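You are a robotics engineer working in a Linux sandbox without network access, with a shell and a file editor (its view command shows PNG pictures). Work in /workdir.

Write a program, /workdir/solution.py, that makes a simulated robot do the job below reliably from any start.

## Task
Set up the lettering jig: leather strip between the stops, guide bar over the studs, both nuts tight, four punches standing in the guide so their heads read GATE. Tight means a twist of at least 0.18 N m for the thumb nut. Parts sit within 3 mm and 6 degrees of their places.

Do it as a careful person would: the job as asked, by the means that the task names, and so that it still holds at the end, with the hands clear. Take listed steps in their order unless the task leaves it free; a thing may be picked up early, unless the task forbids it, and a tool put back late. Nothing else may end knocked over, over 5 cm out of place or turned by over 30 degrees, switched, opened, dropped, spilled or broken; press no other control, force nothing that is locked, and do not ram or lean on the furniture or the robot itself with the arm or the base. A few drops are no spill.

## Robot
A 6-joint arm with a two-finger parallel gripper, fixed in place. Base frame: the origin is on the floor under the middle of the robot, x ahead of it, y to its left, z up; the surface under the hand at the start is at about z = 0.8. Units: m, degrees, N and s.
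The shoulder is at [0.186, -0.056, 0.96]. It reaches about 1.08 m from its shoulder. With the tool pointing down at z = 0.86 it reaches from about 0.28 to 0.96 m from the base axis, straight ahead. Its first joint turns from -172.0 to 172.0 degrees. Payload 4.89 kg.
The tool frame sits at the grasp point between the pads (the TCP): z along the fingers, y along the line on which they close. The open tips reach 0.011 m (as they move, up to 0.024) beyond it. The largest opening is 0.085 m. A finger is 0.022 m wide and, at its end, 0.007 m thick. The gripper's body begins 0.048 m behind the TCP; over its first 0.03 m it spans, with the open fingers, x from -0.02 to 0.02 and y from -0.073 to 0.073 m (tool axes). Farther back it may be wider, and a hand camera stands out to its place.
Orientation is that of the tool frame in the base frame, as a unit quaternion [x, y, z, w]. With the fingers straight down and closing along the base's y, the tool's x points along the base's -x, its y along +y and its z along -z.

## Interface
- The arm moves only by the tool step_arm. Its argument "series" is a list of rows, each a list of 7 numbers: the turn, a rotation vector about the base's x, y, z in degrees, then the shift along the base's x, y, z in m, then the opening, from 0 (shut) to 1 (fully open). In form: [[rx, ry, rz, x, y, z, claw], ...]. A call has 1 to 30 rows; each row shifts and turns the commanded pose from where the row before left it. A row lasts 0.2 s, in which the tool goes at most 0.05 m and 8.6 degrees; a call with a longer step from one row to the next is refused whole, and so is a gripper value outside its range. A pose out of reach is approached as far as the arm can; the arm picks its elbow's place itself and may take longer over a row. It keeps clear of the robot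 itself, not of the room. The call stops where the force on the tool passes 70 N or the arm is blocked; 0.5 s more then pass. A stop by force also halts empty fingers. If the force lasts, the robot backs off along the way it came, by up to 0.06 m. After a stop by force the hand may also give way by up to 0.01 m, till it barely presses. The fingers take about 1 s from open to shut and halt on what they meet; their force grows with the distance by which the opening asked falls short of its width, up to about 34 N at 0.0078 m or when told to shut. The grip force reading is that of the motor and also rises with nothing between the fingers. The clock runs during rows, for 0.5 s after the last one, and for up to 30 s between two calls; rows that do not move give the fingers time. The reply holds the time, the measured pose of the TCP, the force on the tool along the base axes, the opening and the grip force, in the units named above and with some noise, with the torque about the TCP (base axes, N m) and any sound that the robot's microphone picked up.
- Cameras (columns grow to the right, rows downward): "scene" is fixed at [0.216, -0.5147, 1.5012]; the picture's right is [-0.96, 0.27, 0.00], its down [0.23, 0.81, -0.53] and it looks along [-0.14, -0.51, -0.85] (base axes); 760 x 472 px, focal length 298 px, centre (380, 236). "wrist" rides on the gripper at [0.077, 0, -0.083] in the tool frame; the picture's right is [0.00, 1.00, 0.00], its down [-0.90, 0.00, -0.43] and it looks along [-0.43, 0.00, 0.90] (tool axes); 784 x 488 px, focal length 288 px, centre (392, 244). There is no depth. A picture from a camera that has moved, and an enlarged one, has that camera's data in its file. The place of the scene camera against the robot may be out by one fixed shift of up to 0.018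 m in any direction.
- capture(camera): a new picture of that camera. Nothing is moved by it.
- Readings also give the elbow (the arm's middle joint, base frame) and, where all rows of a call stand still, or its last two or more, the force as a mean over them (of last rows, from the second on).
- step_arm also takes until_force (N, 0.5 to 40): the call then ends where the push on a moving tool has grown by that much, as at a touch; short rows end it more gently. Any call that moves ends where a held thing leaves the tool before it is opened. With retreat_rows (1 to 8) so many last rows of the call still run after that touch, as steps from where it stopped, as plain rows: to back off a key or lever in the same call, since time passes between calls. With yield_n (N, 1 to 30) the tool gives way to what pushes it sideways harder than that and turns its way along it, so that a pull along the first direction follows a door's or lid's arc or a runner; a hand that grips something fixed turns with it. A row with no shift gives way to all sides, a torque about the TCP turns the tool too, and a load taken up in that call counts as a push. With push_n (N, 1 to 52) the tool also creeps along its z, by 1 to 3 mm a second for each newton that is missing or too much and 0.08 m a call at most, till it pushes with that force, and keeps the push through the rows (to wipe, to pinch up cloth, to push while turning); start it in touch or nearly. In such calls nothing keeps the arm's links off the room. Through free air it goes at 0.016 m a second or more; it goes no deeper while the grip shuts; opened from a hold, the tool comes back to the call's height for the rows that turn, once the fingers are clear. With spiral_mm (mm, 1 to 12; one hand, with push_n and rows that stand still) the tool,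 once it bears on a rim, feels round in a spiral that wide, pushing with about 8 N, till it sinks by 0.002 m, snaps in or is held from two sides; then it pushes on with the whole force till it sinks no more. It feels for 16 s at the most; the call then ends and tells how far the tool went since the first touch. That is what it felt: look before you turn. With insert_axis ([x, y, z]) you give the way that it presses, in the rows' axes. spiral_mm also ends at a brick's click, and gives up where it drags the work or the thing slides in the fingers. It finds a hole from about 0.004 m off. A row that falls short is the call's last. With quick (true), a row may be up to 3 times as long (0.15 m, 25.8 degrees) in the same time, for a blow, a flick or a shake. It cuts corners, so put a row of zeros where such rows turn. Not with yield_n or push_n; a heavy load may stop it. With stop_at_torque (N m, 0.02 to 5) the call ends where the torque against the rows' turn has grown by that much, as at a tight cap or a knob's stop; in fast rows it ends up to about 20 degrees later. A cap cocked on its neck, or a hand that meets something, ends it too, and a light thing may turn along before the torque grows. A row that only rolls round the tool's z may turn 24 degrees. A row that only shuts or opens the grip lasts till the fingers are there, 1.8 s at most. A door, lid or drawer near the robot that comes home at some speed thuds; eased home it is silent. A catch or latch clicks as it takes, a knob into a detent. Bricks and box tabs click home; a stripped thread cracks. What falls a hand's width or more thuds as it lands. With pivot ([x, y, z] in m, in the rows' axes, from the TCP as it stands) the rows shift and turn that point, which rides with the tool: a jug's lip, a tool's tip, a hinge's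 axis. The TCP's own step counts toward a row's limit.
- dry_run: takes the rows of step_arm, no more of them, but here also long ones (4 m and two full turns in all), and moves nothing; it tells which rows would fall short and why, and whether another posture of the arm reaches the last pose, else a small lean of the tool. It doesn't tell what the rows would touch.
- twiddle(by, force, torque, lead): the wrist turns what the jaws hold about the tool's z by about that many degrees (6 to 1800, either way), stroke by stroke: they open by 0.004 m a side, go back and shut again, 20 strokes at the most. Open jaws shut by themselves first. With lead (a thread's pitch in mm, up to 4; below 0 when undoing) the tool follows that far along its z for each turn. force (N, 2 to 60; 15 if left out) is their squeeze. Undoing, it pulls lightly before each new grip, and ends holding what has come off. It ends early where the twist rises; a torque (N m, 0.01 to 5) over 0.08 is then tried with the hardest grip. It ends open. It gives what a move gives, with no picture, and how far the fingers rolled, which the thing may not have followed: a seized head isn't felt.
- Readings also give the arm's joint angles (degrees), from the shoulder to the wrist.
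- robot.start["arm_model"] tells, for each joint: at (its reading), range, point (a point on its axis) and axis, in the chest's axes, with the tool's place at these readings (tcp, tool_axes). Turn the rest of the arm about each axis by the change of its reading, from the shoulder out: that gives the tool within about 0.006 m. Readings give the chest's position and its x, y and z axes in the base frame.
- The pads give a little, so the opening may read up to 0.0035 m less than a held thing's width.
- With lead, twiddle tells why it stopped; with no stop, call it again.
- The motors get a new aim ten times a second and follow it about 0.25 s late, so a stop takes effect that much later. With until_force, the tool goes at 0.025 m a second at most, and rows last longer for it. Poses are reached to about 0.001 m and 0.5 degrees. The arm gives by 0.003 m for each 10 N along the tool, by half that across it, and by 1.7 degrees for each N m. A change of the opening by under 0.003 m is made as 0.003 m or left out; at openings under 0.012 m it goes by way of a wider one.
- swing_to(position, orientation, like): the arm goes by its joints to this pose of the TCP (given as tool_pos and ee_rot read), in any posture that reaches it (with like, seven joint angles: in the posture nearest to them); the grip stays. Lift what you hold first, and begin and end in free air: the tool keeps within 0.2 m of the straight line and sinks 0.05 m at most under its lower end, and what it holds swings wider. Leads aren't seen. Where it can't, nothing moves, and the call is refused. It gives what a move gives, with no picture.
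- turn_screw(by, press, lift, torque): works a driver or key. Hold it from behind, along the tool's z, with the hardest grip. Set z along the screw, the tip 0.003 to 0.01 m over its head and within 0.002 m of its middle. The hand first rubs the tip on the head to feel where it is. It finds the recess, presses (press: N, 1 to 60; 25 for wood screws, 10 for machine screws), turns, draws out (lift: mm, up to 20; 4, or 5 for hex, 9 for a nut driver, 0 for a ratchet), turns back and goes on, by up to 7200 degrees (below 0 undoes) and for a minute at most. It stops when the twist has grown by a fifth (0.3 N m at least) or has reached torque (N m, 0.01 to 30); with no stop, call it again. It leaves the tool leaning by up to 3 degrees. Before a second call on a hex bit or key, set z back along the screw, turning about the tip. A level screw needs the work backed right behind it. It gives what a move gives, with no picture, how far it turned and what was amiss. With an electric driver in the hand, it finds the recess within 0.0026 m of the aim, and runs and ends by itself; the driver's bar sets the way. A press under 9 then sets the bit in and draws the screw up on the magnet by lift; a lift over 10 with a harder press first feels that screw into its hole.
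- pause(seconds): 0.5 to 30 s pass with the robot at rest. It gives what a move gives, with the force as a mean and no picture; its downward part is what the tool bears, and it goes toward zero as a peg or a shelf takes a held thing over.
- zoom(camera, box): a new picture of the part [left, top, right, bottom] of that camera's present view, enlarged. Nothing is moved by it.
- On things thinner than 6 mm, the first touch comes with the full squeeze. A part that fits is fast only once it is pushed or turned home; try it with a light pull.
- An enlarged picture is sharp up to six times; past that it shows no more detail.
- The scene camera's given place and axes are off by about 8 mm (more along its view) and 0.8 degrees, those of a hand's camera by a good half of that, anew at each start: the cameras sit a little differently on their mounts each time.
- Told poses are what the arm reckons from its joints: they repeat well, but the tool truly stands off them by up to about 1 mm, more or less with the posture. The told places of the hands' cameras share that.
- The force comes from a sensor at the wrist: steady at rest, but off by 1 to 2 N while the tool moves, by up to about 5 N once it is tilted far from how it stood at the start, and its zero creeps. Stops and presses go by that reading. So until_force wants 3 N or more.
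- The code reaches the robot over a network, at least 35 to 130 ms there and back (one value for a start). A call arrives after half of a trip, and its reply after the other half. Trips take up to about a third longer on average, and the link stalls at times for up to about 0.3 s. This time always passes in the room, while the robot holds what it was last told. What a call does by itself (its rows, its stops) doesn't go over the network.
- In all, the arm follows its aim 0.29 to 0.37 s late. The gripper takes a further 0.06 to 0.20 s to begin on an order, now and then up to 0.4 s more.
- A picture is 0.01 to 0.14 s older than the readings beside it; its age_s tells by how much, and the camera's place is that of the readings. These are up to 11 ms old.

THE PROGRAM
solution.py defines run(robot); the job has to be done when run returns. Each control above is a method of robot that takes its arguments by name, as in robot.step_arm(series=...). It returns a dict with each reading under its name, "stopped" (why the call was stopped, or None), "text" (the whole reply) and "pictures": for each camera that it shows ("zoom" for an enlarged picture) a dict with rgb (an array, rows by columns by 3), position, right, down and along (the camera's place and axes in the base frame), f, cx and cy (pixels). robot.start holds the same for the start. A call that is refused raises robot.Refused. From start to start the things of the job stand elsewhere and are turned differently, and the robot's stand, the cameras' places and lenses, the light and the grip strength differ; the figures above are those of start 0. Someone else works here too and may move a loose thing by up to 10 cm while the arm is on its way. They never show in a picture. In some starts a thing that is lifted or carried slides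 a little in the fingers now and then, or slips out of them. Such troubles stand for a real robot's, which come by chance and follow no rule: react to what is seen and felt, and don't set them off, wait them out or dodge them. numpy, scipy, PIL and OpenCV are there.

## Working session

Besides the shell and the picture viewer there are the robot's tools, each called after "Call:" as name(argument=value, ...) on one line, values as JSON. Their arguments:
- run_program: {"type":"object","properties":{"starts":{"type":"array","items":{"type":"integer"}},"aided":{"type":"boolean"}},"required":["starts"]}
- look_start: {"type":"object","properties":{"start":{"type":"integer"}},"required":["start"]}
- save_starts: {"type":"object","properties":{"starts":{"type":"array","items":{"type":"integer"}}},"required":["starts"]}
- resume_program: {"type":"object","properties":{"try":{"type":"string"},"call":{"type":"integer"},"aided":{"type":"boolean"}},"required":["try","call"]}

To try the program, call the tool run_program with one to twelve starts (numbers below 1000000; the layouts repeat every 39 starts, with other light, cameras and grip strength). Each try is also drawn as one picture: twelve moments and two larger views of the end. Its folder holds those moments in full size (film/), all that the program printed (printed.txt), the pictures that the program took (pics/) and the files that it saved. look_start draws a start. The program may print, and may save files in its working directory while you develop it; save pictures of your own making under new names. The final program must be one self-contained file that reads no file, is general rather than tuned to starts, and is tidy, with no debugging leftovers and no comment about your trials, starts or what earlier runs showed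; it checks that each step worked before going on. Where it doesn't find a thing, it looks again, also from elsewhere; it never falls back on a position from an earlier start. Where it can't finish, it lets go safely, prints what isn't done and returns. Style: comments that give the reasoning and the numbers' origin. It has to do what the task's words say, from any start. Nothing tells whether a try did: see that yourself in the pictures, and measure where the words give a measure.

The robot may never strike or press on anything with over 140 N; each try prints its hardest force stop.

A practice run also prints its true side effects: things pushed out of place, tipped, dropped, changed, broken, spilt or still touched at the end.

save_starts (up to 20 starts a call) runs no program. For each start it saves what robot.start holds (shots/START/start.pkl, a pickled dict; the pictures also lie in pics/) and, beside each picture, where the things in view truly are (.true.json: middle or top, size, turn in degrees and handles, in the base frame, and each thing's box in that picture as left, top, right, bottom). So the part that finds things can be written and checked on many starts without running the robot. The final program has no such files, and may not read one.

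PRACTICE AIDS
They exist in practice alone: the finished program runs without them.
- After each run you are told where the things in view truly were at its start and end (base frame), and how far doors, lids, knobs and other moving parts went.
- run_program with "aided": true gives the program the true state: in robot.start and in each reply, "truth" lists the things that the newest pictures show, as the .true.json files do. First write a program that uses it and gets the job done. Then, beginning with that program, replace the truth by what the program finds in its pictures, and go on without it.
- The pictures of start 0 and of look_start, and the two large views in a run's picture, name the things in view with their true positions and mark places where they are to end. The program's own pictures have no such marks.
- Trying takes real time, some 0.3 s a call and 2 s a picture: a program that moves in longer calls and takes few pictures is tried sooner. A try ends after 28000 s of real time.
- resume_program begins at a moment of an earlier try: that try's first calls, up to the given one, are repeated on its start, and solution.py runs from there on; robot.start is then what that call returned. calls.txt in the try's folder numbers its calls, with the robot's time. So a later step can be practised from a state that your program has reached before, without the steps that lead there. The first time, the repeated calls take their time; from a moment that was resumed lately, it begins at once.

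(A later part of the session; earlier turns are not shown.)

View /workdir/v/a.png

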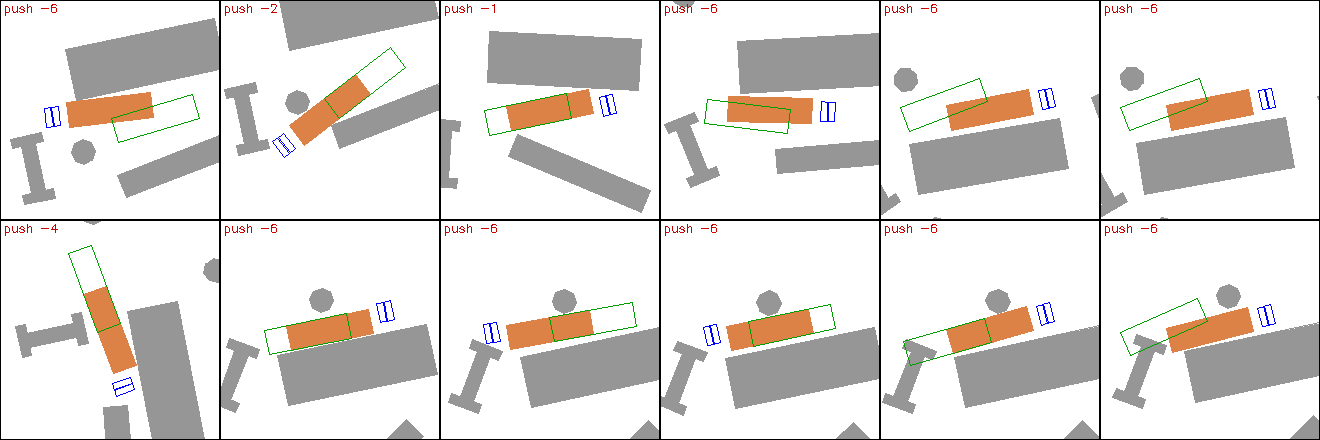

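```bash
cd /workdir && cat src/a_base.py src/b_parts.py
```

```text
"""Sets up the lettering jig: strip, guide bar, two thumb nuts, punches reading GATE.

The parts are measured by fitting models of their edges to pictures from the hand's camera,
which is first calibrated on the guide bar. Before each step the program looks at what is
done and takes the first step that is still needed (Job.next_step). So each step is checked,
and a part that has been moved or has slipped is looked for, stood up and placed again.

Lengths are in metres, angles in degrees, poses are 4 x 4 matrices.
"""
import copy
import itertools
import re
from collections import Counter, namedtuple
from contextlib import suppress

import cv2
import numpy as np
from scipy.spatial.transform import Rotation

MM = 1e-3
DESK = 0.8                      # height of the desk, from the task's description


# ---------------------------------------------------------------- geometry

def pose(position=(0, 0, 0), rotation=None):
    T = np.eye(4)
    T[:3, 3] = position
    if rotation is not None:
        T[:3, :3] = rotation
    return T


def turn(rx=0.0, ry=0.0, rz=0.0):
    return pose(rotation=Rotation.from_rotvec([rx, ry, rz], degrees=True).as_matrix())


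def shift(x=0.0, y=0.0, z=0.0):
    return pose((x, y, z))


def flat(position, yaw):
    return pose(position) @ turn(rz=yaw)


def downward(position, yaw):
    """Tool pose with the fingers straight down and the camera's side towards yaw."""
    return flat(position, yaw) @ turn(rx=180)


def nudge(v):
    """Pose from a rotation vector (degrees) and a shift (mm)."""
    return pose(np.asarray(v[3:]) * MM) @ turn(*v[:3])


def inv(T):
    return np.linalg.inv(T)


def carry(T, points):
    return np.asarray(points) @ T[:3, :3].T + T[:3, 3]


def unit(v):
    return v / np.linalg.norm(v, axis=-1, keepdims=True)


def wrap(angle, period=360.0):
    return (angle + period / 2) % period - period / 2


def bearing(v):
    return float(np.degrees(np.arctan2(v[1], v[0])))


def heading(yaw):
    return np.array([np.cos(np.radians(yaw)), np.sin(np.radians(yaw)), 0.0])


def about(pivot, rotation):
    """The motion that turns things about this point."""
    return pose(pivot) @ rotation @ pose(-np.asarray(pivot))


def yaw_of(T):
    return bearing(T[:3, 0])


def tilt_of(T):
    return float(np.degrees(np.arccos(np.clip(T[2, 2], -1, 1))))


def aligned(T, yaw, period):
    """The same pose of a symmetric part, told with its x as near to `yaw` as can be."""
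    off = yaw - yaw_of(T)
    return T @ turn(rz=period * round(off / period) if period else off)


def turn_between(A, B):
    """Rotation vector, about the base axes, that takes pose A to pose B."""
    return Rotation.from_matrix(B[:3, :3] @ A[:3, :3].T).as_rotvec(degrees=True)


def swing(a, b):
    """Rotation vector of the shortest turn from direction a to direction b."""
    axis = np.cross(a, b)
    sine = np.linalg.norm(axis)
    return axis / max(sine, 1e-9) * np.degrees(np.arctan2(sine, np.dot(a, b)))


def apart(A, B):
    """Distance between two poses, seen from above."""
    return float(np.linalg.norm(A[:2, 3] - B[:2, 3]))


Box = namedtuple("Box", "pose lo hi")


def box(lo, hi, at=np.eye(4)):
    """Box from two opposite corners in mm."""
    return Box(at, np.minimum(lo, hi) * MM, np.maximum(lo, hi) * MM)


def placed(T, boxes):
    return [Box(T @ b.pose, b.lo, b.hi) for b in boxes]


def corners(boxes, margin=0.0):
    return np.vstack([carry(b.pose, list(itertools.product(*zip(b.lo - margin, b.hi + margin))))
                      for b in boxes])


def lowest(boxes):
    return corners(boxes)[:, 2].min()


def highest(boxes):
    return corners(boxes)[:, 2].max()


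def filled(boxes, step=0.004):
    """Points all through the boxes."""
    grids = [np.meshgrid(*(np.linspace(lo, hi, int((hi - lo) / step) + 2)
                           for lo, hi in zip(b.lo, b.hi))) for b in boxes]
    return np.vstack([carry(b.pose, np.reshape(g, (3, -1)).T) for b, g in zip(boxes, grids)])


def clearance(points, boxes):
    """Each point's distance to the nearest of the boxes; negative inside one."""
    least = np.ones(len(points))
    for b in boxes:
        local = carry(inv(b.pose), points)
        out = np.maximum(b.lo - local, local - b.hi)
        gaps = np.linalg.norm(np.maximum(out, 0), axis=1) + np.minimum(out.max(1), 0)
        least = np.minimum(least, gaps)
    return least


def hidden(eye, points, boxes):
    """Which points lie behind (or inside) any of the boxes, seen from the eye."""
    out = np.zeros(len(points), bool)
    for b in boxes:
        to_box = inv(b.pose)
        start = carry(to_box, eye)
        ray = carry(to_box, points) - start
        ray[np.abs(ray) < 1e-9] = 1e-9
        # Shrunk a little, so that a box does not hide its own edges.
        t0, t1 = (b.lo + 0.3 * MM - start) / ray, (b.hi - 0.3 * MM - start) / ray
        enter, leave = np.minimum(t0, t1).max(1), np.maximum(t0, t1).min(1)
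        out |= (enter < leave) & (enter < 1) & (leave > 0)
    return out


# Maps have cells of 4 mm and go 1.4 m each way from the base; PLAN holds the cells' places.
CELL, CELLS = 0.004, 350
PLAN = np.dstack(np.meshgrid(*[np.arange(-CELLS, CELLS + 1) * CELL] * 2, [DESK], indexing="ij"))


def cells_of(points):
    index = np.rint(points[..., :2] / CELL).astype(int).clip(-CELLS, CELLS) + CELLS
    return index[..., 0], index[..., 1]


def relief(boxes, floor=DESK):
    """Map of the boxes' heights."""
    heights = np.full(PLAN.shape[:2], floor, np.float32)
    if boxes:
        points = filled(boxes, 0.003)
        np.maximum.at(heights, cells_of(points), points[:, 2])
    return heights


def room_in(free):
    """Map of the distance to the nearest cell that is not free."""
    return cv2.distanceTransform(free.astype(np.uint8), cv2.DIST_L2, 5) * CELL


def beside(boxes):
    """Map of the distance from the boxes, seen from above."""
    return room_in(relief(boxes) < DESK + MM)


def enclosed(area):
    """Map of the convex hull of an area."""
    hull = cv2.convexHull(np.argwhere(area)[:, ::-1].astype(np.int32))
    return cv2.fillConvexPoly(np.zeros(area.shape, np.uint8), hull, 1) > 0


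def widened(image, cells):
    return cv2.dilate(image, cv2.getStructuringElement(cv2.MORPH_ELLIPSE, (2 * cells + 1,) * 2))


# ---------------------------------------------------------------- pictures

class View:
    """A picture with its camera. `mount` corrects the camera's told place."""

    def __init__(self, picture, mount=np.eye(4), blockers=()):
        axes = np.column_stack([picture["right"], picture["down"], picture["along"]])
        self.told = pose(picture["position"], Rotation.from_matrix(axes).as_matrix())
        self.camera = self.told @ mount
        self.f = float(picture["f"])
        # cx and cy count from the picture's corner, array indices from a pixel's middle.
        self.centre = np.array([picture["cx"], picture["cy"]]) - 0.5
        self.rgb = np.asarray(picture["rgb"], np.float32)
        self.smooth = cv2.GaussianBlur(self.rgb, (0, 0), 0.8)
        self.size = np.array(self.rgb.shape[1::-1])
        self.blockers = list(blockers)

    @property
    def eye(self):
        return self.camera[:3, 3]

    def behind(self, boxes):
        """The same view, knowing that these boxes hide things too."""
        view = copy.copy(self)
        view.blockers = self.blockers + list(boxes)
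        return view

    def project(self, points):
        q = (np.asarray(points) - self.eye) @ self.camera[:3, :3]
        return q[..., :2] / np.maximum(q[..., 2:], 1e-6) * self.f + self.centre

    def onto(self, pixels, z):
        """Where the rays through these pixels meet the level z."""
        q = (np.asarray(pixels, float) - self.centre) / self.f
        ray = np.concatenate([q, np.ones_like(q[..., :1])], -1) @ self.camera[:3, :3].T
        return self.eye + ray * (z - self.eye[2]) / np.minimum(ray[..., 2:], -1e-6)

    def inside(self, pixels, margin=2):
        return ((pixels >= margin) & (pixels < self.size - margin)).all(-1)

    def sees(self, points):
        return self.inside(self.project(points)) & ~hidden(self.eye, points, self.blockers)

    def sample(self, pixels):
        grid = np.clip(pixels, -9, 9999).astype(np.float32).reshape(len(pixels), -1, 2)
        colours = cv2.remap(self.smooth, grid, None, cv2.INTER_LINEAR,
                            borderMode=cv2.BORDER_REPLICATE)
        return colours.reshape(*pixels.shape[:-1], 3)

    def colours(self, points):
        """Colours at those of the points that are in sight."""
        points = points[self.sees(points)]
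        return self.sample(self.project(points)) if len(points) else np.zeros((0, 3))

    def pixel_size(self, point):
        return float(np.linalg.norm(point - self.eye)) / self.f


def blueness(rgb):
    """Over 0.25 on the guide bar's paint, around 0 on grey and negative on wood."""
    return (rgb[..., 2] - np.maximum(rgb[..., 0], rgb[..., 1])) / (rgb[..., 2] + 20)


# ---------------------------------------------------------------- the parts
# Sizes in mm, measured in enlarged pictures from several sides. A part's frame sits
# in the middle of its underside, x along its length (a punch: along the letter's line).

PLATE = (95, 32, 15)            # half length, half width, top; it stands on 3 mm feet
STOP_TOP = 18.2                 # the brass stops leave a pocket of 108 x 34
STUD_X, STUD_TOP = 74, 53
STRIP = (52.5, 15.5, 4)
CLEAT, CLEAT_X = (6, 20, 10), 36    # the strip's wooden rest: two cleats ...
TIE = (30, 9, 8)                    # ... and a lower tie between them
BAR = (90, 15, 18)
SOCKETS, SOCKET = (-39, -13, 13, 39), 7.5   # middles and half width of the square holes
NUT_R, NUT_TOP = 14, 16                     # a knurled wheel ...
HUB_R, NUT_HUB = 7.5, 5.5                   # ... on a narrower hub
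PUNCH, DIE = (7, 7, 60), 2.2    # it ends in a narrower die
RACK_FLOOR = 5                  # the punches stand this high in their rack
BAR_SEAT = PLATE[2] + STRIP[2]  # the bar clamps the strip


def line(a, b, step=3.0):
    """Points and directions (rows of six) along an edge, short of its corners."""
    a, b = np.array(a, float), np.array(b, float)
    n = max(int(np.linalg.norm(b - a) / step), 1)
    along = 0.04 + 0.92 * (np.arange(n)[:, None] + 0.5) / n
    return np.hstack([a + (b - a) * along, np.tile(unit(b - a), (n, 1))])


def arc(centre, radius, n, first=0.0, span=360.0):
    a = np.radians(first + span * (np.arange(n) + 0.5) / n)
    out = np.column_stack([np.cos(a), np.sin(a), 0 * a])
    return np.hstack([np.array(centre) + radius * out, np.cross([0, 0, 1], out)])


def rectangle(x0, x1, y0, y1, z, step=3.0):
    corners = [(x0, y0, z), (x1, y0, z), (x1, y1, z), (x0, y1, z)]
    return np.vstack([line(corners[k], corners[(k + 1) % 4], step) for k in range(4)])


def facing(outline, eye):
    """Where the wall under a counter-clockwise outline is turned to the eye."""
    return (np.cross(outline[:, 3:], [0, 0, 1]) * (eye - outline[:, :3])).sum(1) > 0


def lowered(outline, z):
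    outline = outline.copy()
    outline[:, 2] = z
    return outline


def block_edges(half_x, half_y, top, eye, step, inner=True, foot=0.0, rounding=0.0):
    """A block's outline as the eye sees it and, with `inner`, the edges within that."""
    lo, hi = np.array([-half_x, -half_y, foot], float), np.array([half_x, half_y, top], float)
    found = [np.zeros((0, 6))]
    for axis in range(3):
        across = [k for k in range(3) if k != axis]
        for signs in itertools.product((-1, 1), repeat=2):
            out = np.zeros(3)
            out[across] = signs
            a = np.where(out > 0, hi, lo)
            faces = sum((eye[k] - a[k]) * out[k] > 0 for k in across)
            if faces == 1 or (faces == 2 and inner):
                edge = line(a, np.where(np.arange(3) == axis, hi, a), step)
                if faces == 1:      # a rounded edge shows a little inside the sharp one
                    side = unit(np.cross(edge[:, :3] - eye, edge[:, 3:]))
                    edge[:, :3] += rounding * (side * np.sign(side @ out)[:, None] - out)
                found.append(edge)
    return np.vstack(found)


def flanks(x, radius, z0, z1, eye, step=2.0):
    """The two sides of an upright cylinder at (x, 0), as the eye sees them."""
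    centre = np.array([x, 0.0, 0.0])
    out = unit((eye - centre) * [1, 1, 0])
    back = min(radius / np.linalg.norm((eye - centre)[:2]), 1.0)
    side = np.cross([0, 0, 1], out) * np.sqrt(1 - back ** 2)
    feet = [centre + radius * (back * out + s * side) for s in (1, -1)]
    return np.vstack([line(p + [0, 0, z0], p + [0, 0, z1], step) for p in feet])


def stop_outlines():
    """Top edges of the two U-shaped stops: an end bar and two short side bars each."""
    parts = []
    for s in (1, -1):
        parts.append(rectangle(*sorted((54 * s, 59 * s)), -20.5, 20.5, STOP_TOP, 2.0))
        for t in (1, -1):
            side = rectangle(*sorted((38 * s, 54 * s)), *sorted((17 * t, 20.5 * t)), STOP_TOP, 2.0)
            parts.append(side[np.abs(side[:, 0]) < 53.9])
    edges = np.vstack(parts)
    joint = (np.abs(np.abs(edges[:, 0]) - 54) < 0.1) & (np.abs(edges[:, 1]) > 16.5)
    return edges[~joint]


def strip_outline(corner=6.0):
    x, y, z = STRIP[0] - corner, STRIP[1] - corner, STRIP[2]
    parts = [line((-x, -STRIP[1], z), (x, -STRIP[1], z), 2.0),
             line((STRIP[0], -y, z), (STRIP[0], y, z), 1.0),
             line((x, STRIP[1], z), (-x, STRIP[1], z), 2.0),
             line((-STRIP[0], y, z), (-STRIP[0], -y, z), 1.0)]
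    for k, (sx, sy) in enumerate(((1, 1), (-1, 1), (-1, -1), (1, -1))):
        parts.append(arc((sx * x, sy * y, z), corner, 5, 90 * k, 90))
    return np.vstack(parts)


STOPS = stop_outlines()
STRIP_TOP = strip_outline()
BAR_HOLES = np.vstack(
    [rectangle(x - SOCKET, x + SOCKET, -SOCKET, SOCKET, BAR[2], 2.0) for x in SOCKETS]
    + [arc((x, 0, BAR[2]), 3.8, 20) for x in (-STUD_X, STUD_X)])
NUT_BORE = arc((0, 0, NUT_TOP), 3.3, 32)
NUT_RIM = arc((0, 0, NUT_TOP - 0.4), NUT_R - 0.2, 64)
HUB_RIM = arc((0, 0, 0.2), HUB_R - 0.2, 32)
REST_TOP = np.vstack(
    [rectangle(x - CLEAT[0], x + CLEAT[0], -CLEAT[1], CLEAT[1], CLEAT[2], 2.0)
     for x in (-CLEAT_X, CLEAT_X)]
    + [line((-TIE[0], y, TIE[2]), (TIE[0], y, TIE[2]), 2.0) for y in (-TIE[1], TIE[1])])
LABEL = rectangle(-6.4, 6.4, -6.4, 6.4, PUNCH[2], 1.0)     # white, on the punch's head


def jig_edges(eye):
    # Brass mirrors the dark plate, so only the stops' far edges are sure to show.
    return np.vstack(
        [block_edges(*PLATE, eye, 3.0, inner=False, foot=3, rounding=1.0),
         STOPS[~facing(STOPS, eye)]]
        + [flanks(x, 3.0, PLATE[2] + 3, STUD_TOP - 2, eye) for x in (-STUD_X, STUD_X)])


def strip_edges(eye):
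    near = facing(STRIP_TOP, eye) == (eye[2] > 0)
    return np.vstack([STRIP_TOP[~near], lowered(STRIP_TOP[near], 0)])


def strip_top_edges(eye):
    return STRIP_TOP


def rest_edges(eye):
    edges = np.vstack([block_edges(*size, eye - [x, 0, 0], 2.0, inner=False) + [x, 0, 0, 0, 0, 0]
                       for size, x in ((CLEAT, -CLEAT_X), (TIE, 0), (CLEAT, CLEAT_X))])
    joint = (np.abs(np.abs(edges[:, 0]) - TIE[0]) < 3) & (np.abs(edges[:, 1]) < TIE[1] + 1)
    return edges[~joint]


def bar_edges(eye):
    holes = lowered(BAR_HOLES, BAR[2] * (eye[2] > 0))
    return np.vstack([block_edges(*BAR, eye, 3.0)] + [holes] * int(abs(unit(eye)[2]) > 0.2))


def nut_edges(eye):
    near = facing(NUT_RIM, eye)
    sides = flanks(0, NUT_R, NUT_HUB, NUT_TOP, eye)
    if eye[2] > NUT_TOP / 2:
        return np.vstack([sides, NUT_BORE, NUT_RIM[~near], lowered(NUT_RIM[near], NUT_HUB)])
    return np.vstack([sides, lowered(NUT_BORE, 0), HUB_RIM, NUT_RIM[near],
                      lowered(NUT_RIM[~near], NUT_HUB)])


def label_edges(eye):
    return LABEL


def punch_edges(eye):
    return block_edges(*PUNCH, eye, 1.2, foot=DIE, rounding=0.3)


# ---------------------------------------------------------------- fitting edges

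Fit = namedtuple("Fit", "pose support seen")
ON_DESK = (0, 0, 5, 10, 10, 0)      # freedom of a pose: degrees about, mm along x, y, z
ANYHOW = (8, 8, 8, 4, 4, 4)


def contrast(step):
    """A change of hue counts more than one of brightness: shadows and grain have little."""
    return np.linalg.norm(step + 1.5 * (step - step.mean(-1, keepdims=True)), axis=-1)


def in_picture(view, T, edges):
    """Pixel, direction and normal of a model's edge points at pose T."""
    pixel = view.project(carry(T, edges[:, :3] * MM))
    along = unit(view.project(carry(T, (edges[:, :3] + 0.1 * edges[:, 3:]) * MM)) - pixel + 1e-12)
    return pixel, along, along[:, ::-1] * [-1, 1]


def trace(view, T, model, reach):
    """Looks for the model's edges within `reach` mm of where pose T puts them.

    Gives the model's points that are in sight, the edge found for each (a pixel and a
    normal) and whether there was one.
    """
    edges = model(carry(inv(T), view.eye) / MM)
    edges = edges[view.sees(carry(T, edges[:, :3] * MM))]
    local = edges[:, :3] * MM
    if not len(local):
        return local, np.zeros((0, 2)), np.zeros((0, 2)), np.zeros(0, bool)
    pixel, along, normal = in_picture(view, T, edges)
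    span = max(reach * MM / view.pixel_size(carry(T, local.mean(0))), 1.5)
    offsets = np.arange(-np.ceil(span) - 1, np.ceil(span) + 1.1, 0.5)
    across = pixel[:, None] + normal[:, None] * offsets[None, :, None]
    profile = np.mean([view.sample(across + k * along[:, None]) for k in (-2, 0, 2)], 0)
    slope = contrast(profile[:, 2:] - profile[:, :-2])
    before, here, after = slope[:, :-2], slope[:, 1:-1], slope[:, 2:]
    offsets = offsets[2:-2]
    merit = np.sqrt(here) * np.exp(-0.5 * (offsets / span) ** 2)
    merit *= (here >= before) & (here > after) & (here > 4.0)
    best = np.arange(len(local)), merit.argmax(1)
    bend = np.minimum(before[best] - 2 * here[best] + after[best], -1e-6)
    offset = offsets[best[1]] + np.clip(0.25 * (before[best] - after[best]) / bend, -0.3, 0.3)
    return local, pixel + normal * offset[:, None], normal, merit[best] > 0


def solve(residuals, start, freedom, scale):
    """Robust least squares; `freedom` is how far each value may stray from zero."""
    x, freedom = np.array(start, float), np.array(freedom, float)
    free = np.flatnonzero(freedom)
    for _ in range(4):
        r = residuals(x) / scale
        slopes = np.column_stack(
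            [(residuals(x + 0.01 * (np.arange(len(x)) == k)) / scale - r) / 0.01 for k in free])
        # Neighbouring points of an edge err alike: ten count as one against `freedom`.
        weighted = slopes.T * (0.1 / (1 + r ** 2))
        prior = 1 / freedom[free] ** 2
        x[free] -= np.linalg.solve(weighted @ slopes + np.diag(prior),
                                   weighted @ r + prior * x[free])
    return x


def misfit(view, T, traced):
    """Distances (mm) between the model's points at pose T and the edges found for them."""
    local, pixel, normal, found = traced
    if not found.any():
        return np.zeros(0)
    world = carry(T, local[found])
    depth = np.linalg.norm(world - view.eye, axis=1)
    return ((view.project(world) - pixel[found]) * normal[found]).sum(1) * depth / view.f / MM


def support(views, model, T):
    """How clearly (0 to 1) the model's edges show at pose T, and how many points are in sight.

    Edges along the part and across it count half each: wood grain runs only one way.
    """
    marks, ways = [], []
    for view in views:
        edges = model(carry(inv(T), view.eye) / MM)
        edges = edges[view.sees(carry(T, edges[:, :3] * MM))]
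        if not len(edges):
            continue
        pixel, along, normal = in_picture(view, T, edges)
        near = max(0.5 * MM / view.pixel_size(T[:3, 3]), 1.0)
        spots = pixel[:, None] + normal[:, None] * np.linspace(-near, near, 5)[None, :, None]
        over, on = (contrast(view.sample(spots + d[:, None]) - view.sample(spots - d[:, None])) ** 2
                    for d in (1.5 * normal, 1.5 * along))
        # A step of 12 grey levels counts half.
        marks += list(((over - on) / (over + on + 12.0 ** 2)).max(1))
        ways += list(np.abs(edges[:, 3:]) > 0.7)
    if len(marks) < 16:
        return 0.0, 0
    marks, lengthwise = np.array(marks), max(np.transpose(ways), key=sum)
    halves = [marks[half].mean() for half in (lengthwise, ~lengthwise) if half.sum() >= 8]
    return float(np.mean(halves)), len(marks)


def refine(views, model, guess, freedom=ON_DESK, reaches=(3, 2, 1.2, 0.7, 0.5)):
    """Moves the guessed pose until the model's edges lie on those in the views.

    Gives that pose with its support.
    """
    x = np.zeros(6)
    for reach in reaches:
        traces = [trace(v, guess @ nudge(x), model, reach) for v in views]
        if sum(t[3].sum() for t in traces) < 8:
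            return Fit(guess, 0.0, 0)
        x = solve(lambda x: np.hstack([misfit(v, guess @ nudge(x), t)
                                       for v, t in zip(views, traces)]),
                  x, freedom, reach / 3)
    T = guess @ nudge(x)
    return Fit(T, *support(views, model, T))


def best_fit(views, model, starts, freedom=ANYHOW):
    return max((refine(views, model, T, freedom) for T in starts), key=lambda fit: fit.support)


def edge_directions(rgb, half):
    """Edge strength (0 to 1) times doubled direction; `half` grey levels a pixel count half."""
    rgb = rgb + 1.5 * (rgb - rgb.mean(2, keepdims=True))
    gx, gy = (cv2.Sobel(rgb, cv2.CV_32F, *d, scale=1 / 8) for d in ((1, 0), (0, 1)))
    xx, yy, xy = (gx * gx).sum(2), (gy * gy).sum(2), (gx * gy).sum(2)
    return np.dstack([xx - yy, 2 * xy]) / (xx + yy + half ** 2)[..., None]


def edge_field(view, centre, z, half, cell):
    """The edge directions in the picture laid flat on the level z."""
    steps = np.arange(-int(half / cell), int(half / cell) + 1) * cell
    x, y = np.meshgrid(centre[0] + steps, centre[1] + steps)
    pixels = view.project(np.dstack([x, y, np.full_like(x, z)]))
    shrink = cell / view.pixel_size(np.array([centre[0], centre[1], z]))
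    source = cv2.GaussianBlur(view.rgb, (0, 0), max(0.5 * shrink, 0.5))
    plan = cv2.remap(source, np.clip(pixels, -9, 9999).astype(np.float32), None,
                     cv2.INTER_LINEAR, borderMode=cv2.BORDER_REPLICATE)
    return (edge_directions(plan, 8.0) * view.inside(pixels)[..., None]).astype(np.float32), steps


def candidates(view, outline, base, centre, radius, yaws, cell, count=1):
    """The best places within `radius` of `centre` for a level outline, as (score, pose).

    `base` is the height of the part's underside. Turns are tried one by one, shifts all
    at once by correlation with the picture's edge directions.
    """
    extent = np.linalg.norm(outline[:, :2], axis=1).max() * MM
    rim = int(extent / cell) + 2
    field, steps = edge_field(view, centre, base + outline[:, 2].mean() * MM,
                              radius + (rim + 1) * cell, cell)
    steps = steps[rim:-rim]
    best = np.full((len(steps), len(steps)), -1.0, np.float32)
    best_yaw = np.zeros_like(best)
    for yaw in yaws:
        cells = np.rint(carry(turn(rz=yaw), outline[:, :3]) * MM / cell).astype(int) + rim
        doubled = 2 * (np.arctan2(outline[:, 4], outline[:, 3]) + np.radians(yaw + 90))
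        pattern = np.zeros((2 * rim + 1, 2 * rim + 1, 2), np.float32)
        np.add.at(pattern, (cells[:, 1], cells[:, 0]),
                  np.column_stack([np.cos(doubled), np.sin(doubled)]) / len(outline))
        score = cv2.matchTemplate(field, pattern, cv2.TM_CCORR)
        best_yaw[score > best] = yaw
        best = np.maximum(best, score)
    found = []
    for _ in range(count):
        row, column = np.unravel_index(best.argmax(), best.shape)
        at = (centre[0] + steps[column], centre[1] + steps[row], base)
        found.append((float(best[row, column]), flat(at, best_yaw[row, column])))
        cv2.circle(best, (int(column), int(row)), int(min(extent, 0.02) / cell), -1.0, -1)
    return found


def fit_mount(views, model, singles):
    """The camera's error on its mount, from views of one standing part from all sides.

    `singles` holds the part's pose as each view alone has it. Gives the error, the part's
    pose and the median misfit (mm).
    """
    x, guess = np.zeros(12), flat((*singles[0][:2, 3], DESK), yaw_of(singles[0]))

    def apply(x):
        for view in views:
            view.camera = view.told @ nudge(x[:6])
        return guess @ nudge(x[6:])

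    def residuals(x):
        T = apply(x)
        return np.hstack([misfit(v, T, t) for v, t in zip(views, traces)])

    traces = [trace(view, single, model, 0.7) for view, single in zip(views, singles)]
    freedom = (1.5, 1.5, 1.5, 8, 8, 8) + ON_DESK
    for scale in (5, 1, 0.3):
        x = solve(residuals, x, freedom, scale)
    for reach in (1.0, 0.7):
        T = apply(x)
        traces = [trace(v, T, model, reach) for v in views]
        x = solve(residuals, x, freedom, reach / 3)
    return nudge(x[:6]), apply(x), float(np.median(np.abs(residuals(x))))
```

```bash
cd /workdir && cat src/c_find.py
```

```text
# ---------------------------------------------------------------- recognising parts

def is_grey(colours):
    rgb = np.median(colours, 0)
    return np.ptp(rgb) < 0.25 * rgb.max() + 5


def is_blue(colours):
    return blueness(np.median(colours, 0)) > 0.1


def is_leather(colours):
    """Plain tan: unlike the red fob's, its green stands well over its blue."""
    red, green, blue = np.median(colours, 0)
    plain = np.median(np.abs(np.diff(np.log(colours[:, 1] + 5)))) < 0.06
    return plain and blue < 0.75 * red and 0 <= red - green < 3.2 * (green - blue)


def is_wood(colours):
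    red, green, blue = np.median(colours, 0)
    return blue < 0.95 * green < red


def is_metal(colours):
    """Brass and steel mirror the room, so they may be anything but blue."""
    return blueness(np.median(colours, 0)) < 0.08


def is_white(colours):
    """From afar a label blurs into the wood, and a camera's cast may tint it further."""
    rgb = np.median(colours, 0)
    return np.ptp(rgb) < 0.46 * rgb.max() and rgb.max() > 60


class Shape:
    """A kind of part.

    outline: its top edges as it stands upright; edges: those that an eye sees then, and
    body: those it sees in any pose; boxes: its bulk; face, hue: where to read its colour,
    and the test for that; period: the turn after which it looks the same (0: round);
    levels: likely heights of its underside over the desk (mm); sway: how far it may be
    expected to tilt about its x and y (degrees); toppled: its other ways of resting on
    the desk, each a quarter turn further from upright.
    """

    def __init__(self, outline, edges, boxes, face, hue, period, levels, sway,
                 body=None, toppled=()):
        self.outline, self.edges, self.body, self.boxes = outline, edges, body or edges, boxes
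        self.face, self.hue = face[:, :3] * MM, hue
        self.period, self.levels = period, DESK + np.array(levels) * MM
        self.freedom = (*sway, 5, 10, 10, 8)
        self.rests = [np.eye(4), *toppled]
        self.top = np.array([0, 0, outline[:, 2].mean() * MM])
        self.middle = corners(boxes[:1]).mean(0)
        self.flip = about(self.middle, turn(rx=180))
        self.radius = np.linalg.norm(outline[:, :2], axis=1).max() * MM
        # One for each pair of opposite faces.
        self.normals = np.array([(0, 0, 1), *map(heading, range(0, 180, 90 if period else 15))])

    def coloured(self, view, T):
        colours = view.colours(carry(T, self.face))
        return len(colours) > 0.2 * len(self.face) and self.hue(colours)

    def yaws(self, cell, around=None):
        """Turns to try, so close that no edge moves by more than about a cell."""
        if not self.period:
            return [0.0 if around is None else around]
        step = min(np.degrees(1.3 * cell / self.radius), 6.0)
        if around is None:
            return np.arange(0, self.period, step)
        return around + step * np.arange(-int(9 / step), int(9 / step) + 1)


def block(half_x, half_y, top, foot=0):
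    return box((-half_x, -half_y, foot), (half_x, half_y, top))


A_JIG = Shape(np.vstack([rectangle(-PLATE[0], PLATE[0], -PLATE[1], PLATE[1], PLATE[2]), STOPS]),
              jig_edges, [block(*PLATE)] + [box((x - 3, -3, 0), (x + 3, 3, STUD_TOP))
                                            for x in (-STUD_X, STUD_X)],
              rectangle(-85, 85, -27, 27, PLATE[2]), is_grey, 180, [0], (0, 0))
A_STRIP = Shape(STRIP_TOP, strip_edges, [block(*STRIP)],
                rectangle(-42, 42, -8, 8, STRIP[2]), is_leather, 180, [10, 0, 18], (1, 5))
A_REST = Shape(REST_TOP, rest_edges, [block(*TIE)] + [block(*CLEAT)._replace(pose=shift(x * MM))
                                                      for x in (-CLEAT_X, CLEAT_X)],
               rectangle(-38, 38, -5, 5, TIE[2]), is_wood, 180, [0], (0, 0))
A_BAR = Shape(np.vstack([rectangle(-BAR[0], BAR[0], -BAR[1], BAR[1], BAR[2]), BAR_HOLES]),
              bar_edges, [block(*BAR)],
              rectangle(-85, 85, -11, 11, BAR[2]), is_blue, 180, [0, 10, 19, 35], (5, 5))
A_NUT = Shape(np.vstack([NUT_BORE, NUT_RIM]), nut_edges,
              [block(NUT_R, NUT_R * 0.42, NUT_TOP)._replace(pose=turn(rz=a))
               for a in (0, 45, 90, 135)],
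              arc((0, 0, NUT_TOP), 9, 12), is_metal, 0, [0], (2, 2),
              toppled=[shift(-(NUT_HUB + NUT_TOP) / 2 * MM, 0, (NUT_R - 1) * MM) @ turn(ry=90),
                       shift(z=NUT_TOP * MM) @ turn(ry=180)])
# Steel mirrors the desk, so a standing punch is known by its label alone.
A_PUNCH = Shape(LABEL, label_edges, [block(*PUNCH, foot=DIE), block(6, 6, DIE)],
                rectangle(-5.7, 5.7, -5.7, 5.7, PUNCH[2], 2), is_white, 90, [RACK_FLOOR], (0, 0),
                body=punch_edges,
                toppled=[shift(-PUNCH[2] / 2 * MM, 0, PUNCH[0] * MM) @ turn(ry=90)])

WORD = "GATE"
NUTS = ("first nut", "second nut")
PARTS = {"jig": A_JIG, "strip": A_STRIP, "bar": A_BAR,
         **dict.fromkeys(NUTS, A_NUT), **dict.fromkeys(WORD, A_PUNCH)}
SHAPES = {**PARTS, "rest": A_REST}      # it shows once the strip is off it, and is kept clear of

Seen = namedtuple("Seen", "shape pose")


def bulk(seen):
    return placed(seen.pose, seen.shape.boxes)


def solid(seen):
    """Points all through a part, 2 mm apart; a nut's boxes are cut to its wheel and hub."""
    points = filled(seen.shape.boxes, 0.002)
    if seen.shape is A_NUT:
        x, y, z = points.T / MM
        points = points[np.hypot(x, y) < np.where(z > NUT_HUB, NUT_R, HUB_R)]
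    return carry(seen.pose, points)


def top_of(seen):
    return carry(seen.pose, seen.shape.top)


def middle_of(seen):
    return carry(seen.pose, seen.shape.middle)


def normals_of(seen):
    return seen.shape.normals @ seen.pose[:3, :3].T


def on_desk(seen):
    return lowest(bulk(seen)) < DESK + 0.003


def upright(seen):
    """A punch may lean by some 15 degrees in the rack's wide holes."""
    return tilt_of(seen.pose) < 20


def guesses(view, shape, point, radius, cell, levels, yaw=None, count=1):
    """Places near the line of sight to `point` where outline and colour suit the shape."""
    found = []
    for level in levels:
        centre = view.onto(view.project(point), level + shape.top[2])
        found += candidates(view, shape.outline, level, centre, radius,
                            shape.yaws(cell, yaw), cell, count)
    kept = []
    for score, T in sorted(found, key=lambda guess: -guess[0]):
        # Of the same thing, guessed at several levels, the best guess is enough.
        pixel = view.project(carry(T, shape.top))
        again = any(np.linalg.norm(view.project(carry(K, shape.top)) - pixel)
                    * view.pixel_size(T[:3, 3]) < 0.5 * shape.radius for _, K in kept)
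        if not again and shape.coloured(view, T):
            kept.append((score, T))
    return kept


def crossing(eyes, points):
    """The point nearest to the lines from the eyes through the points."""
    across = [np.eye(3) - np.outer(d, d) for d in unit(np.array(points) - eyes)]
    return np.linalg.solve(sum(across), sum(a @ eye for a, eye in zip(across, eyes)))


def right_way_up(views, shape, T):
    """The part at pose T; a nut's outline is much the same upside down, but its hub shows."""
    if (shape is A_NUT and T[2, 2] > 0.5
            and support(views, lambda _: HUB_RIM, T @ shape.flip)[0] > 0.4):
        T = refine(views, nut_edges, T @ shape.flip, shape.freedom).pose
    return Seen(shape, T)


def is_clear(views, shape, fit):
    """Whether the edges bear a fit out. Parts that are there reach 0.85 to 1, wood grain and
    print stay under 0.7. The edges of steel are fainter, and those of the strip on the shaded
    desk may be fainter still; but it is redder than the wood all round."""
    if shape is A_STRIP and 0.55 < fit.support <= 0.72:
        outward, redder = 1.5 * np.cross(STRIP_TOP[:, 3:], [0, 0, 1]), []
        within, without = (carry(fit.pose, (STRIP_TOP[:, :3] + s * outward) * MM) for s in (-1, 2))
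        for view in views:
            ratio = np.divide(*(view.sample(view.project(rim)) + 8 for rim in (within, without)))
            redder += list((ratio[:, 0] > 1.04 * ratio[:, 1])[view.sees(within)])
        return sum(redder) > 0.85 * len(redder)
    return fit.support > (0.68 if shape is A_PUNCH and len(views) > 2 else 0.72)


def measure(views, near, radius=0.02):
    """An upright part's pose from one or two views, given roughly where it is; None if it
    is not there."""
    shape, yaw = near.shape, yaw_of(near.pose)
    found = [guesses(view, shape, top_of(near), radius, min(shape.radius / 16, 0.001),
                     [near.pose[2, 3]], yaw) for view in views]
    starts = [near.pose]
    if all(found):
        tops = [carry(f[0][1], shape.top) for f in found]
        top = crossing([v.eye for v in views], tops) if len(views) > 1 else tops[0]
        starts.append(flat(top - shape.top,
                           np.mean([wrap(yaw_of(f[0][1]) - yaw) for f in found]) + yaw))
    freedom = shape.freedom
    if len(views) == 1:         # only a long part's size tells its distance
        freedom = ON_DESK if shape.radius < 0.04 else (*freedom[:5], 5)
    fit = best_fit(views, shape.edges, starts, freedom)
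    if shape is A_STRIP and len(views) > 1:     # it may lean sideways on something
        leaning = best_fit(views, shape.edges, [fit.pose @ turn(rx=a) for a in (-25, 25)])
        fit = leaning if leaning.support > fit.support + 0.05 else fit
    # Nothing lies under the desk; but the bar may seem to until the camera is calibrated on it.
    there = (is_clear(views, shape, fit) and (shape is A_BAR or fit.pose[2, 3] > DESK - 0.012)
             and any(shape.coloured(view, fit.pose) for view in views))
    return right_way_up(views, shape, fit.pose) if there else None


def bare_desk(views, sample):
    """Map of the bare desk: no view shows an edge there, it has the hue of the `sample`
    area, and it hangs together with that area, which the floor does not.
    Also a map of where nothing stands higher than a punch, as a view shows wood past it."""
    hues, seen, edges = [], [], []
    for view in views:
        pixels = view.project(PLAN)
        light = np.log(view.sample(pixels) + 15)
        hues.append(cv2.blur(light - light.mean(2, keepdims=True), (3, 3)))
        shown = view.inside(pixels)
        shown[shown] = view.sees(PLAN[shown])
        seen.append(room_in(shown) > 0.012)
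        # Grain and soft shadows change brightness by under 25 % a cell, and hue by 16 %.
        steps = cv2.morphologyEx(light.mean(2), cv2.MORPH_GRADIENT, np.ones((3, 3)))
        edges.append(seen[-1] & (steps > 0.25))
    hues, seen, edges = np.array(hues), np.array(seen), np.array(edges)
    wood = seen & (np.linalg.norm(hues - np.median(hues[seen & sample], 0), axis=3) < 0.16)
    bare = wood.any(0) & ~edges.any(0)
    overlooked = [room_in(plain)[cells_of(view.onto(view.project(PLAN + [0, 0, z]), DESK))] > 0.01
                  for view, plain in zip(views, wood & ~edges) for z in np.linspace(0, 0.07, 4)]
    _, patches = cv2.connectedComponents((room_in(bare) > 2.2 * CELL).astype(np.uint8))
    joined = np.isin(patches, patches[sample & (patches > 0)])
    return (widened(joined.astype(np.uint8), 2) > 0,
            cv2.medianBlur(np.any(overlooked, 0).astype(np.uint8), 11) > 0)


def blue_spots(view):
    """Middles of the blue patches that have about the guide bar's size, the bluest first."""
    blue = blueness(view.smooth)
    mask = cv2.morphologyEx((blue > 0.2).astype(np.uint8), cv2.MORPH_CLOSE, np.ones((3, 3)))
    count, labels = cv2.connectedComponents(mask)
    spots = []
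    for k in range(1, count):
        points = view.onto(np.argwhere(labels == k)[:, ::-1], DESK + 0.012)
        centre, sides, _ = cv2.minAreaRect(points[:, :2].astype(np.float32))
        # Seen at a slant, its 18 mm of height add to its width.
        if 0.12 < max(sides) < 0.23 and 0.02 < min(sides) < 0.08 and 0.3 < np.hypot(*centre) < 1.1:
            spots.append((-np.median(blue[labels == k]), *centre))
    return [np.array([x, y, DESK]) for _, x, y in sorted(spots)]


# ---------------------------------------------------------------- reading letters

# Middle lines of the letters' strokes, mm from the label's middle.
STROKES = {
    "G": [[(3.5, 2.9), (1.8, 4.1), (-0.5, 4.2), (-2.7, 3.1), (-3.9, 1), (-3.9, -1), (-2.7, -3.1),
           (-0.5, -4.2), (1.8, -4.1), (3.7, -3.2), (3.7, -0.7), (0.9, -0.7)]],
    "A": [[(-3.9, -4.4), (0, 4.4), (3.9, -4.4)], [(-2.6, -2), (2.6, -2)]],
    "T": [[(-3.6, 4.2), (3.6, 4.2)], [(0, 4.2), (0, -4.4)]],
    "E": [[(3.3, 4.2), (-2.7, 4.2), (-2.7, -4.2), (3.3, -4.2)], [(-2.7, 0.2), (3.0, 0.2)]],
}


def glyph(letter):
    """The letter at four pixels to the millimetre, 11.5 mm square."""
    image = np.full((47, 47), 255, np.uint8)
    for stroke in STROKES[letter]:
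        cv2.polylines(image, [np.rint(np.array(stroke) * 4 + 23).astype(np.int32)], False, 0, 6)
    return cv2.GaussianBlur(image.astype(np.float32), (0, 0), 1.5)


def read_letter(view, T):
    """The letter on the head of a punch at pose T (None if there is none), and that pose
    turned so that its x runs along the letter's line."""
    x, y = np.meshgrid(*[np.linspace(-7.25, 7.25, 59)] * 2)     # T may be 1.5 mm off
    label = np.dstack([x, y, np.full_like(x, PUNCH[2])]) * MM
    scores = []
    for spin in (0, 90, 180, 270):
        image = view.sample(view.project(carry(T @ turn(rz=spin), label))).mean(2)
        image = cv2.GaussianBlur(image, (0, 0), 1.5) + 5
        image /= cv2.morphologyEx(image, cv2.MORPH_CLOSE, np.ones((15, 15)))    # evens out shade
        scores += [(cv2.matchTemplate(image, glyph(letter), cv2.TM_CCOEFF_NORMED).max(),
                    letter, spin) for letter in WORD]
    score, letter, spin = max(scores)
    # The right letter correlates by about 0.9, a wrong one by about 0.6.
    return (letter if score > 0.75 else None), T @ turn(rz=spin)


# ---------------------------------------------------------------- parts that have fallen

DIRECTIONS = 12                 # edges are sorted into so many


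def edge_maps(view, pixel_size, reaches, masked):
    """For each direction, how well an edge that runs so is borne out at each pixel: by
    edges within `reaches` mm, beyond what grain and clutter give anywhere around."""
    free = np.pad(np.ones(view.size[::-1] - 2, np.float32), 1)
    for b in masked:
        outline = view.project(corners([b], MM)).clip(-5000, 5000).astype(np.int32)
        cv2.fillConvexPoly(free, cv2.convexHull(outline), 0)
    field, maps = edge_directions(view.smooth, 4.0), []
    for doubled in np.arange(DIRECTIONS) * 360 / DIRECTIONS:
        sharp = (np.maximum(field @ -heading(doubled)[:2], 0) ** 2 * free).astype(np.float32)
        near = np.mean([widened(sharp, int(reach * MM / pixel_size)) for reach in reaches], 0)
        maps.append((near - 0.7 * cv2.blur(near, (int(0.03 / pixel_size),) * 2)) * free)
    return np.array(maps)


class Scatter:
    """Finds a part that may lie in any way: poses are strewn over the desk and the things
    on it, and those whose edges show best in all views climb to where they show better."""

    def __init__(self, views, shape):
        self.views, self.shape = views, shape
        self.random = np.random.default_rng(0)
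        # Forty of the part's edge points, from its middle, for each of 400 lines of sight.
        self.sights = unit(self.random.normal(size=(400, 3)))
        models = [shape.body(shape.middle / MM + 300 * sight) for sight in self.sights]
        edges = np.array([m[np.linspace(0, len(m) - 1, 40).astype(int)] for m in models])
        self.points, self.ways = edges[..., :3] * MM - shape.middle, edges[..., 3:]

    def merit(self, turns, places, maps):
        total = 0
        for view, edge_map in zip(self.views, maps):
            axes = view.camera[:3, :3]
            rows, middles = turns.transpose(0, 2, 1) @ axes, (places - view.eye) @ axes
            sight = (self.sights @ (rows @ -middles[..., None])[..., 0].T).argmax(0)
            points, ways = self.points[sight] @ rows + middles[:, None], self.ways[sight] @ rows
            rays = points[..., :2] / points[..., 2:]
            ways = ways[..., :2] - rays * ways[..., 2:]
            way = np.rint(np.arctan2(ways[..., 1], ways[..., 0]) * DIRECTIONS / np.pi).astype(int)
            pixels = np.rint(rays * view.f + view.centre).astype(int).clip(0, view.size - 1)
            total = total + edge_map[way % DIRECTIONS, pixels[..., 1], pixels[..., 0]].mean(1)
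        return total

    def strewn(self, centre, radius, heights, count):
        """Poses at rest or leaning, let down until they touch what is under them."""
        random, shape = self.random, self.shape
        rests = random.choice(2 * shape.rests + [turn(rx=90)], count)[:, :3, :3]
        leans = random.normal(size=(count, 3)) * random.choice([0, 0.2, 0.45], (count, 1))
        spins = np.outer(random.uniform(0, 2 * np.pi, count), [0, 0, 1])
        turns = (Rotation.from_rotvec(spins) * Rotation.from_rotvec(leans)).as_matrix() @ rests
        places = centre + random.uniform(-radius, radius, (count, 3)) * [1, 1, 0]
        body = filled(shape.boxes[:1], max(0.012, shape.radius / 5)) - shape.middle
        points = body @ turns.transpose(0, 2, 1) + places[:, None]
        # It may also lie on something unknown, or be sunk in a hole.
        places[:, 2] += ((heights[cells_of(points)] - points[..., 2]).max(1)
                         + random.choice([0, 0, 0.006, -0.006], count))
        return turns, places

    def find(self, centre, radius, obstacles, twins):
        """The likeliest poses near `centre`, clear of the known `twins` of the part."""
        turns, places = self.strewn(centre, radius, relief(obstacles), 80000)
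        size = np.mean([view.pixel_size(centre) for view in self.views])
        extent = np.linalg.norm(self.points, axis=2).max()
        for reaches, rounds in (((1.5, 3, 5), ((2000, 3), (1000, 2), (500, 1.5))),
                                ((0.5, 1, 2), ((300, 1), (200, 0.7), (100, 0.5)))):
            maps = [edge_maps(view, size, reaches, twins) for view in self.views]
            merits = np.hstack([self.merit(turns[k:k + 4000], places[k:k + 4000], maps)
                                for k in range(0, len(places), 4000)])
            for count, stride in rounds:        # so many of the best take steps of so many mm
                best = np.argsort(-merits)[:count]
                turns, places, merits = turns[best], places[best], merits[best]
                for _ in range(12):
                    sway, slide = self.random.normal(size=(2, count, 3)) * stride * MM
                    tried = (Rotation.from_rotvec(sway / extent).as_matrix() @ turns,
                             places + 0.7 * slide)
                    merit = self.merit(*tried, maps)
                    up = merit > merits
                    turns[up], places[up], merits[up] = tried[0][up], tried[1][up], merit[up]
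        kept = []
        for k in np.argsort(-merits):
            if all(np.linalg.norm(places[k] - places[j]) > 0.004
                   or turns[k, :, 2] @ turns[j, :, 2] < 0.97 for j in kept):
                kept.append(k)
        return [pose(places[k], turns[k]) @ pose(-self.shape.middle) for k in kept[:10]]


def measure_fallen(views, shape, T):
    """The support for a part that lies about in pose T, and its pose; None if it is not there."""
    if T[2, 2] < 0 and shape is not A_NUT:      # the others' edges are alike either way up
        T = T @ shape.flip
    fit = refine(views, shape.body, T, ANYHOW, (2, 1.2, 0.7, 0.5))
    seen = right_way_up(views, shape, fit.pose)
    whole = sum(len(shape.body(carry(inv(fit.pose), view.eye) / MM)) for view in views)
    # The edges of steel are faint; but from above, a punch that lies mirrors nothing coloured.
    if shape is A_PUNCH:
        axis = carry(fit.pose, line((0, 0, 5), (0, 0, PUNCH[2] - 5))[:, :3] * MM)
        coloured = upright(seen) or any(len(c) and is_grey(c)
                                        for c in (view.colours(axis) for view in views))
    else:
        coloured = any(shape.coloured(view, fit.pose) for view in views)
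    there = (is_clear(views, shape, fit) and fit.seen > 0.45 * whole
             and coloured and middle_of(seen)[2] > DESK - 0.002)
    return (fit.support, seen) if there else None
```

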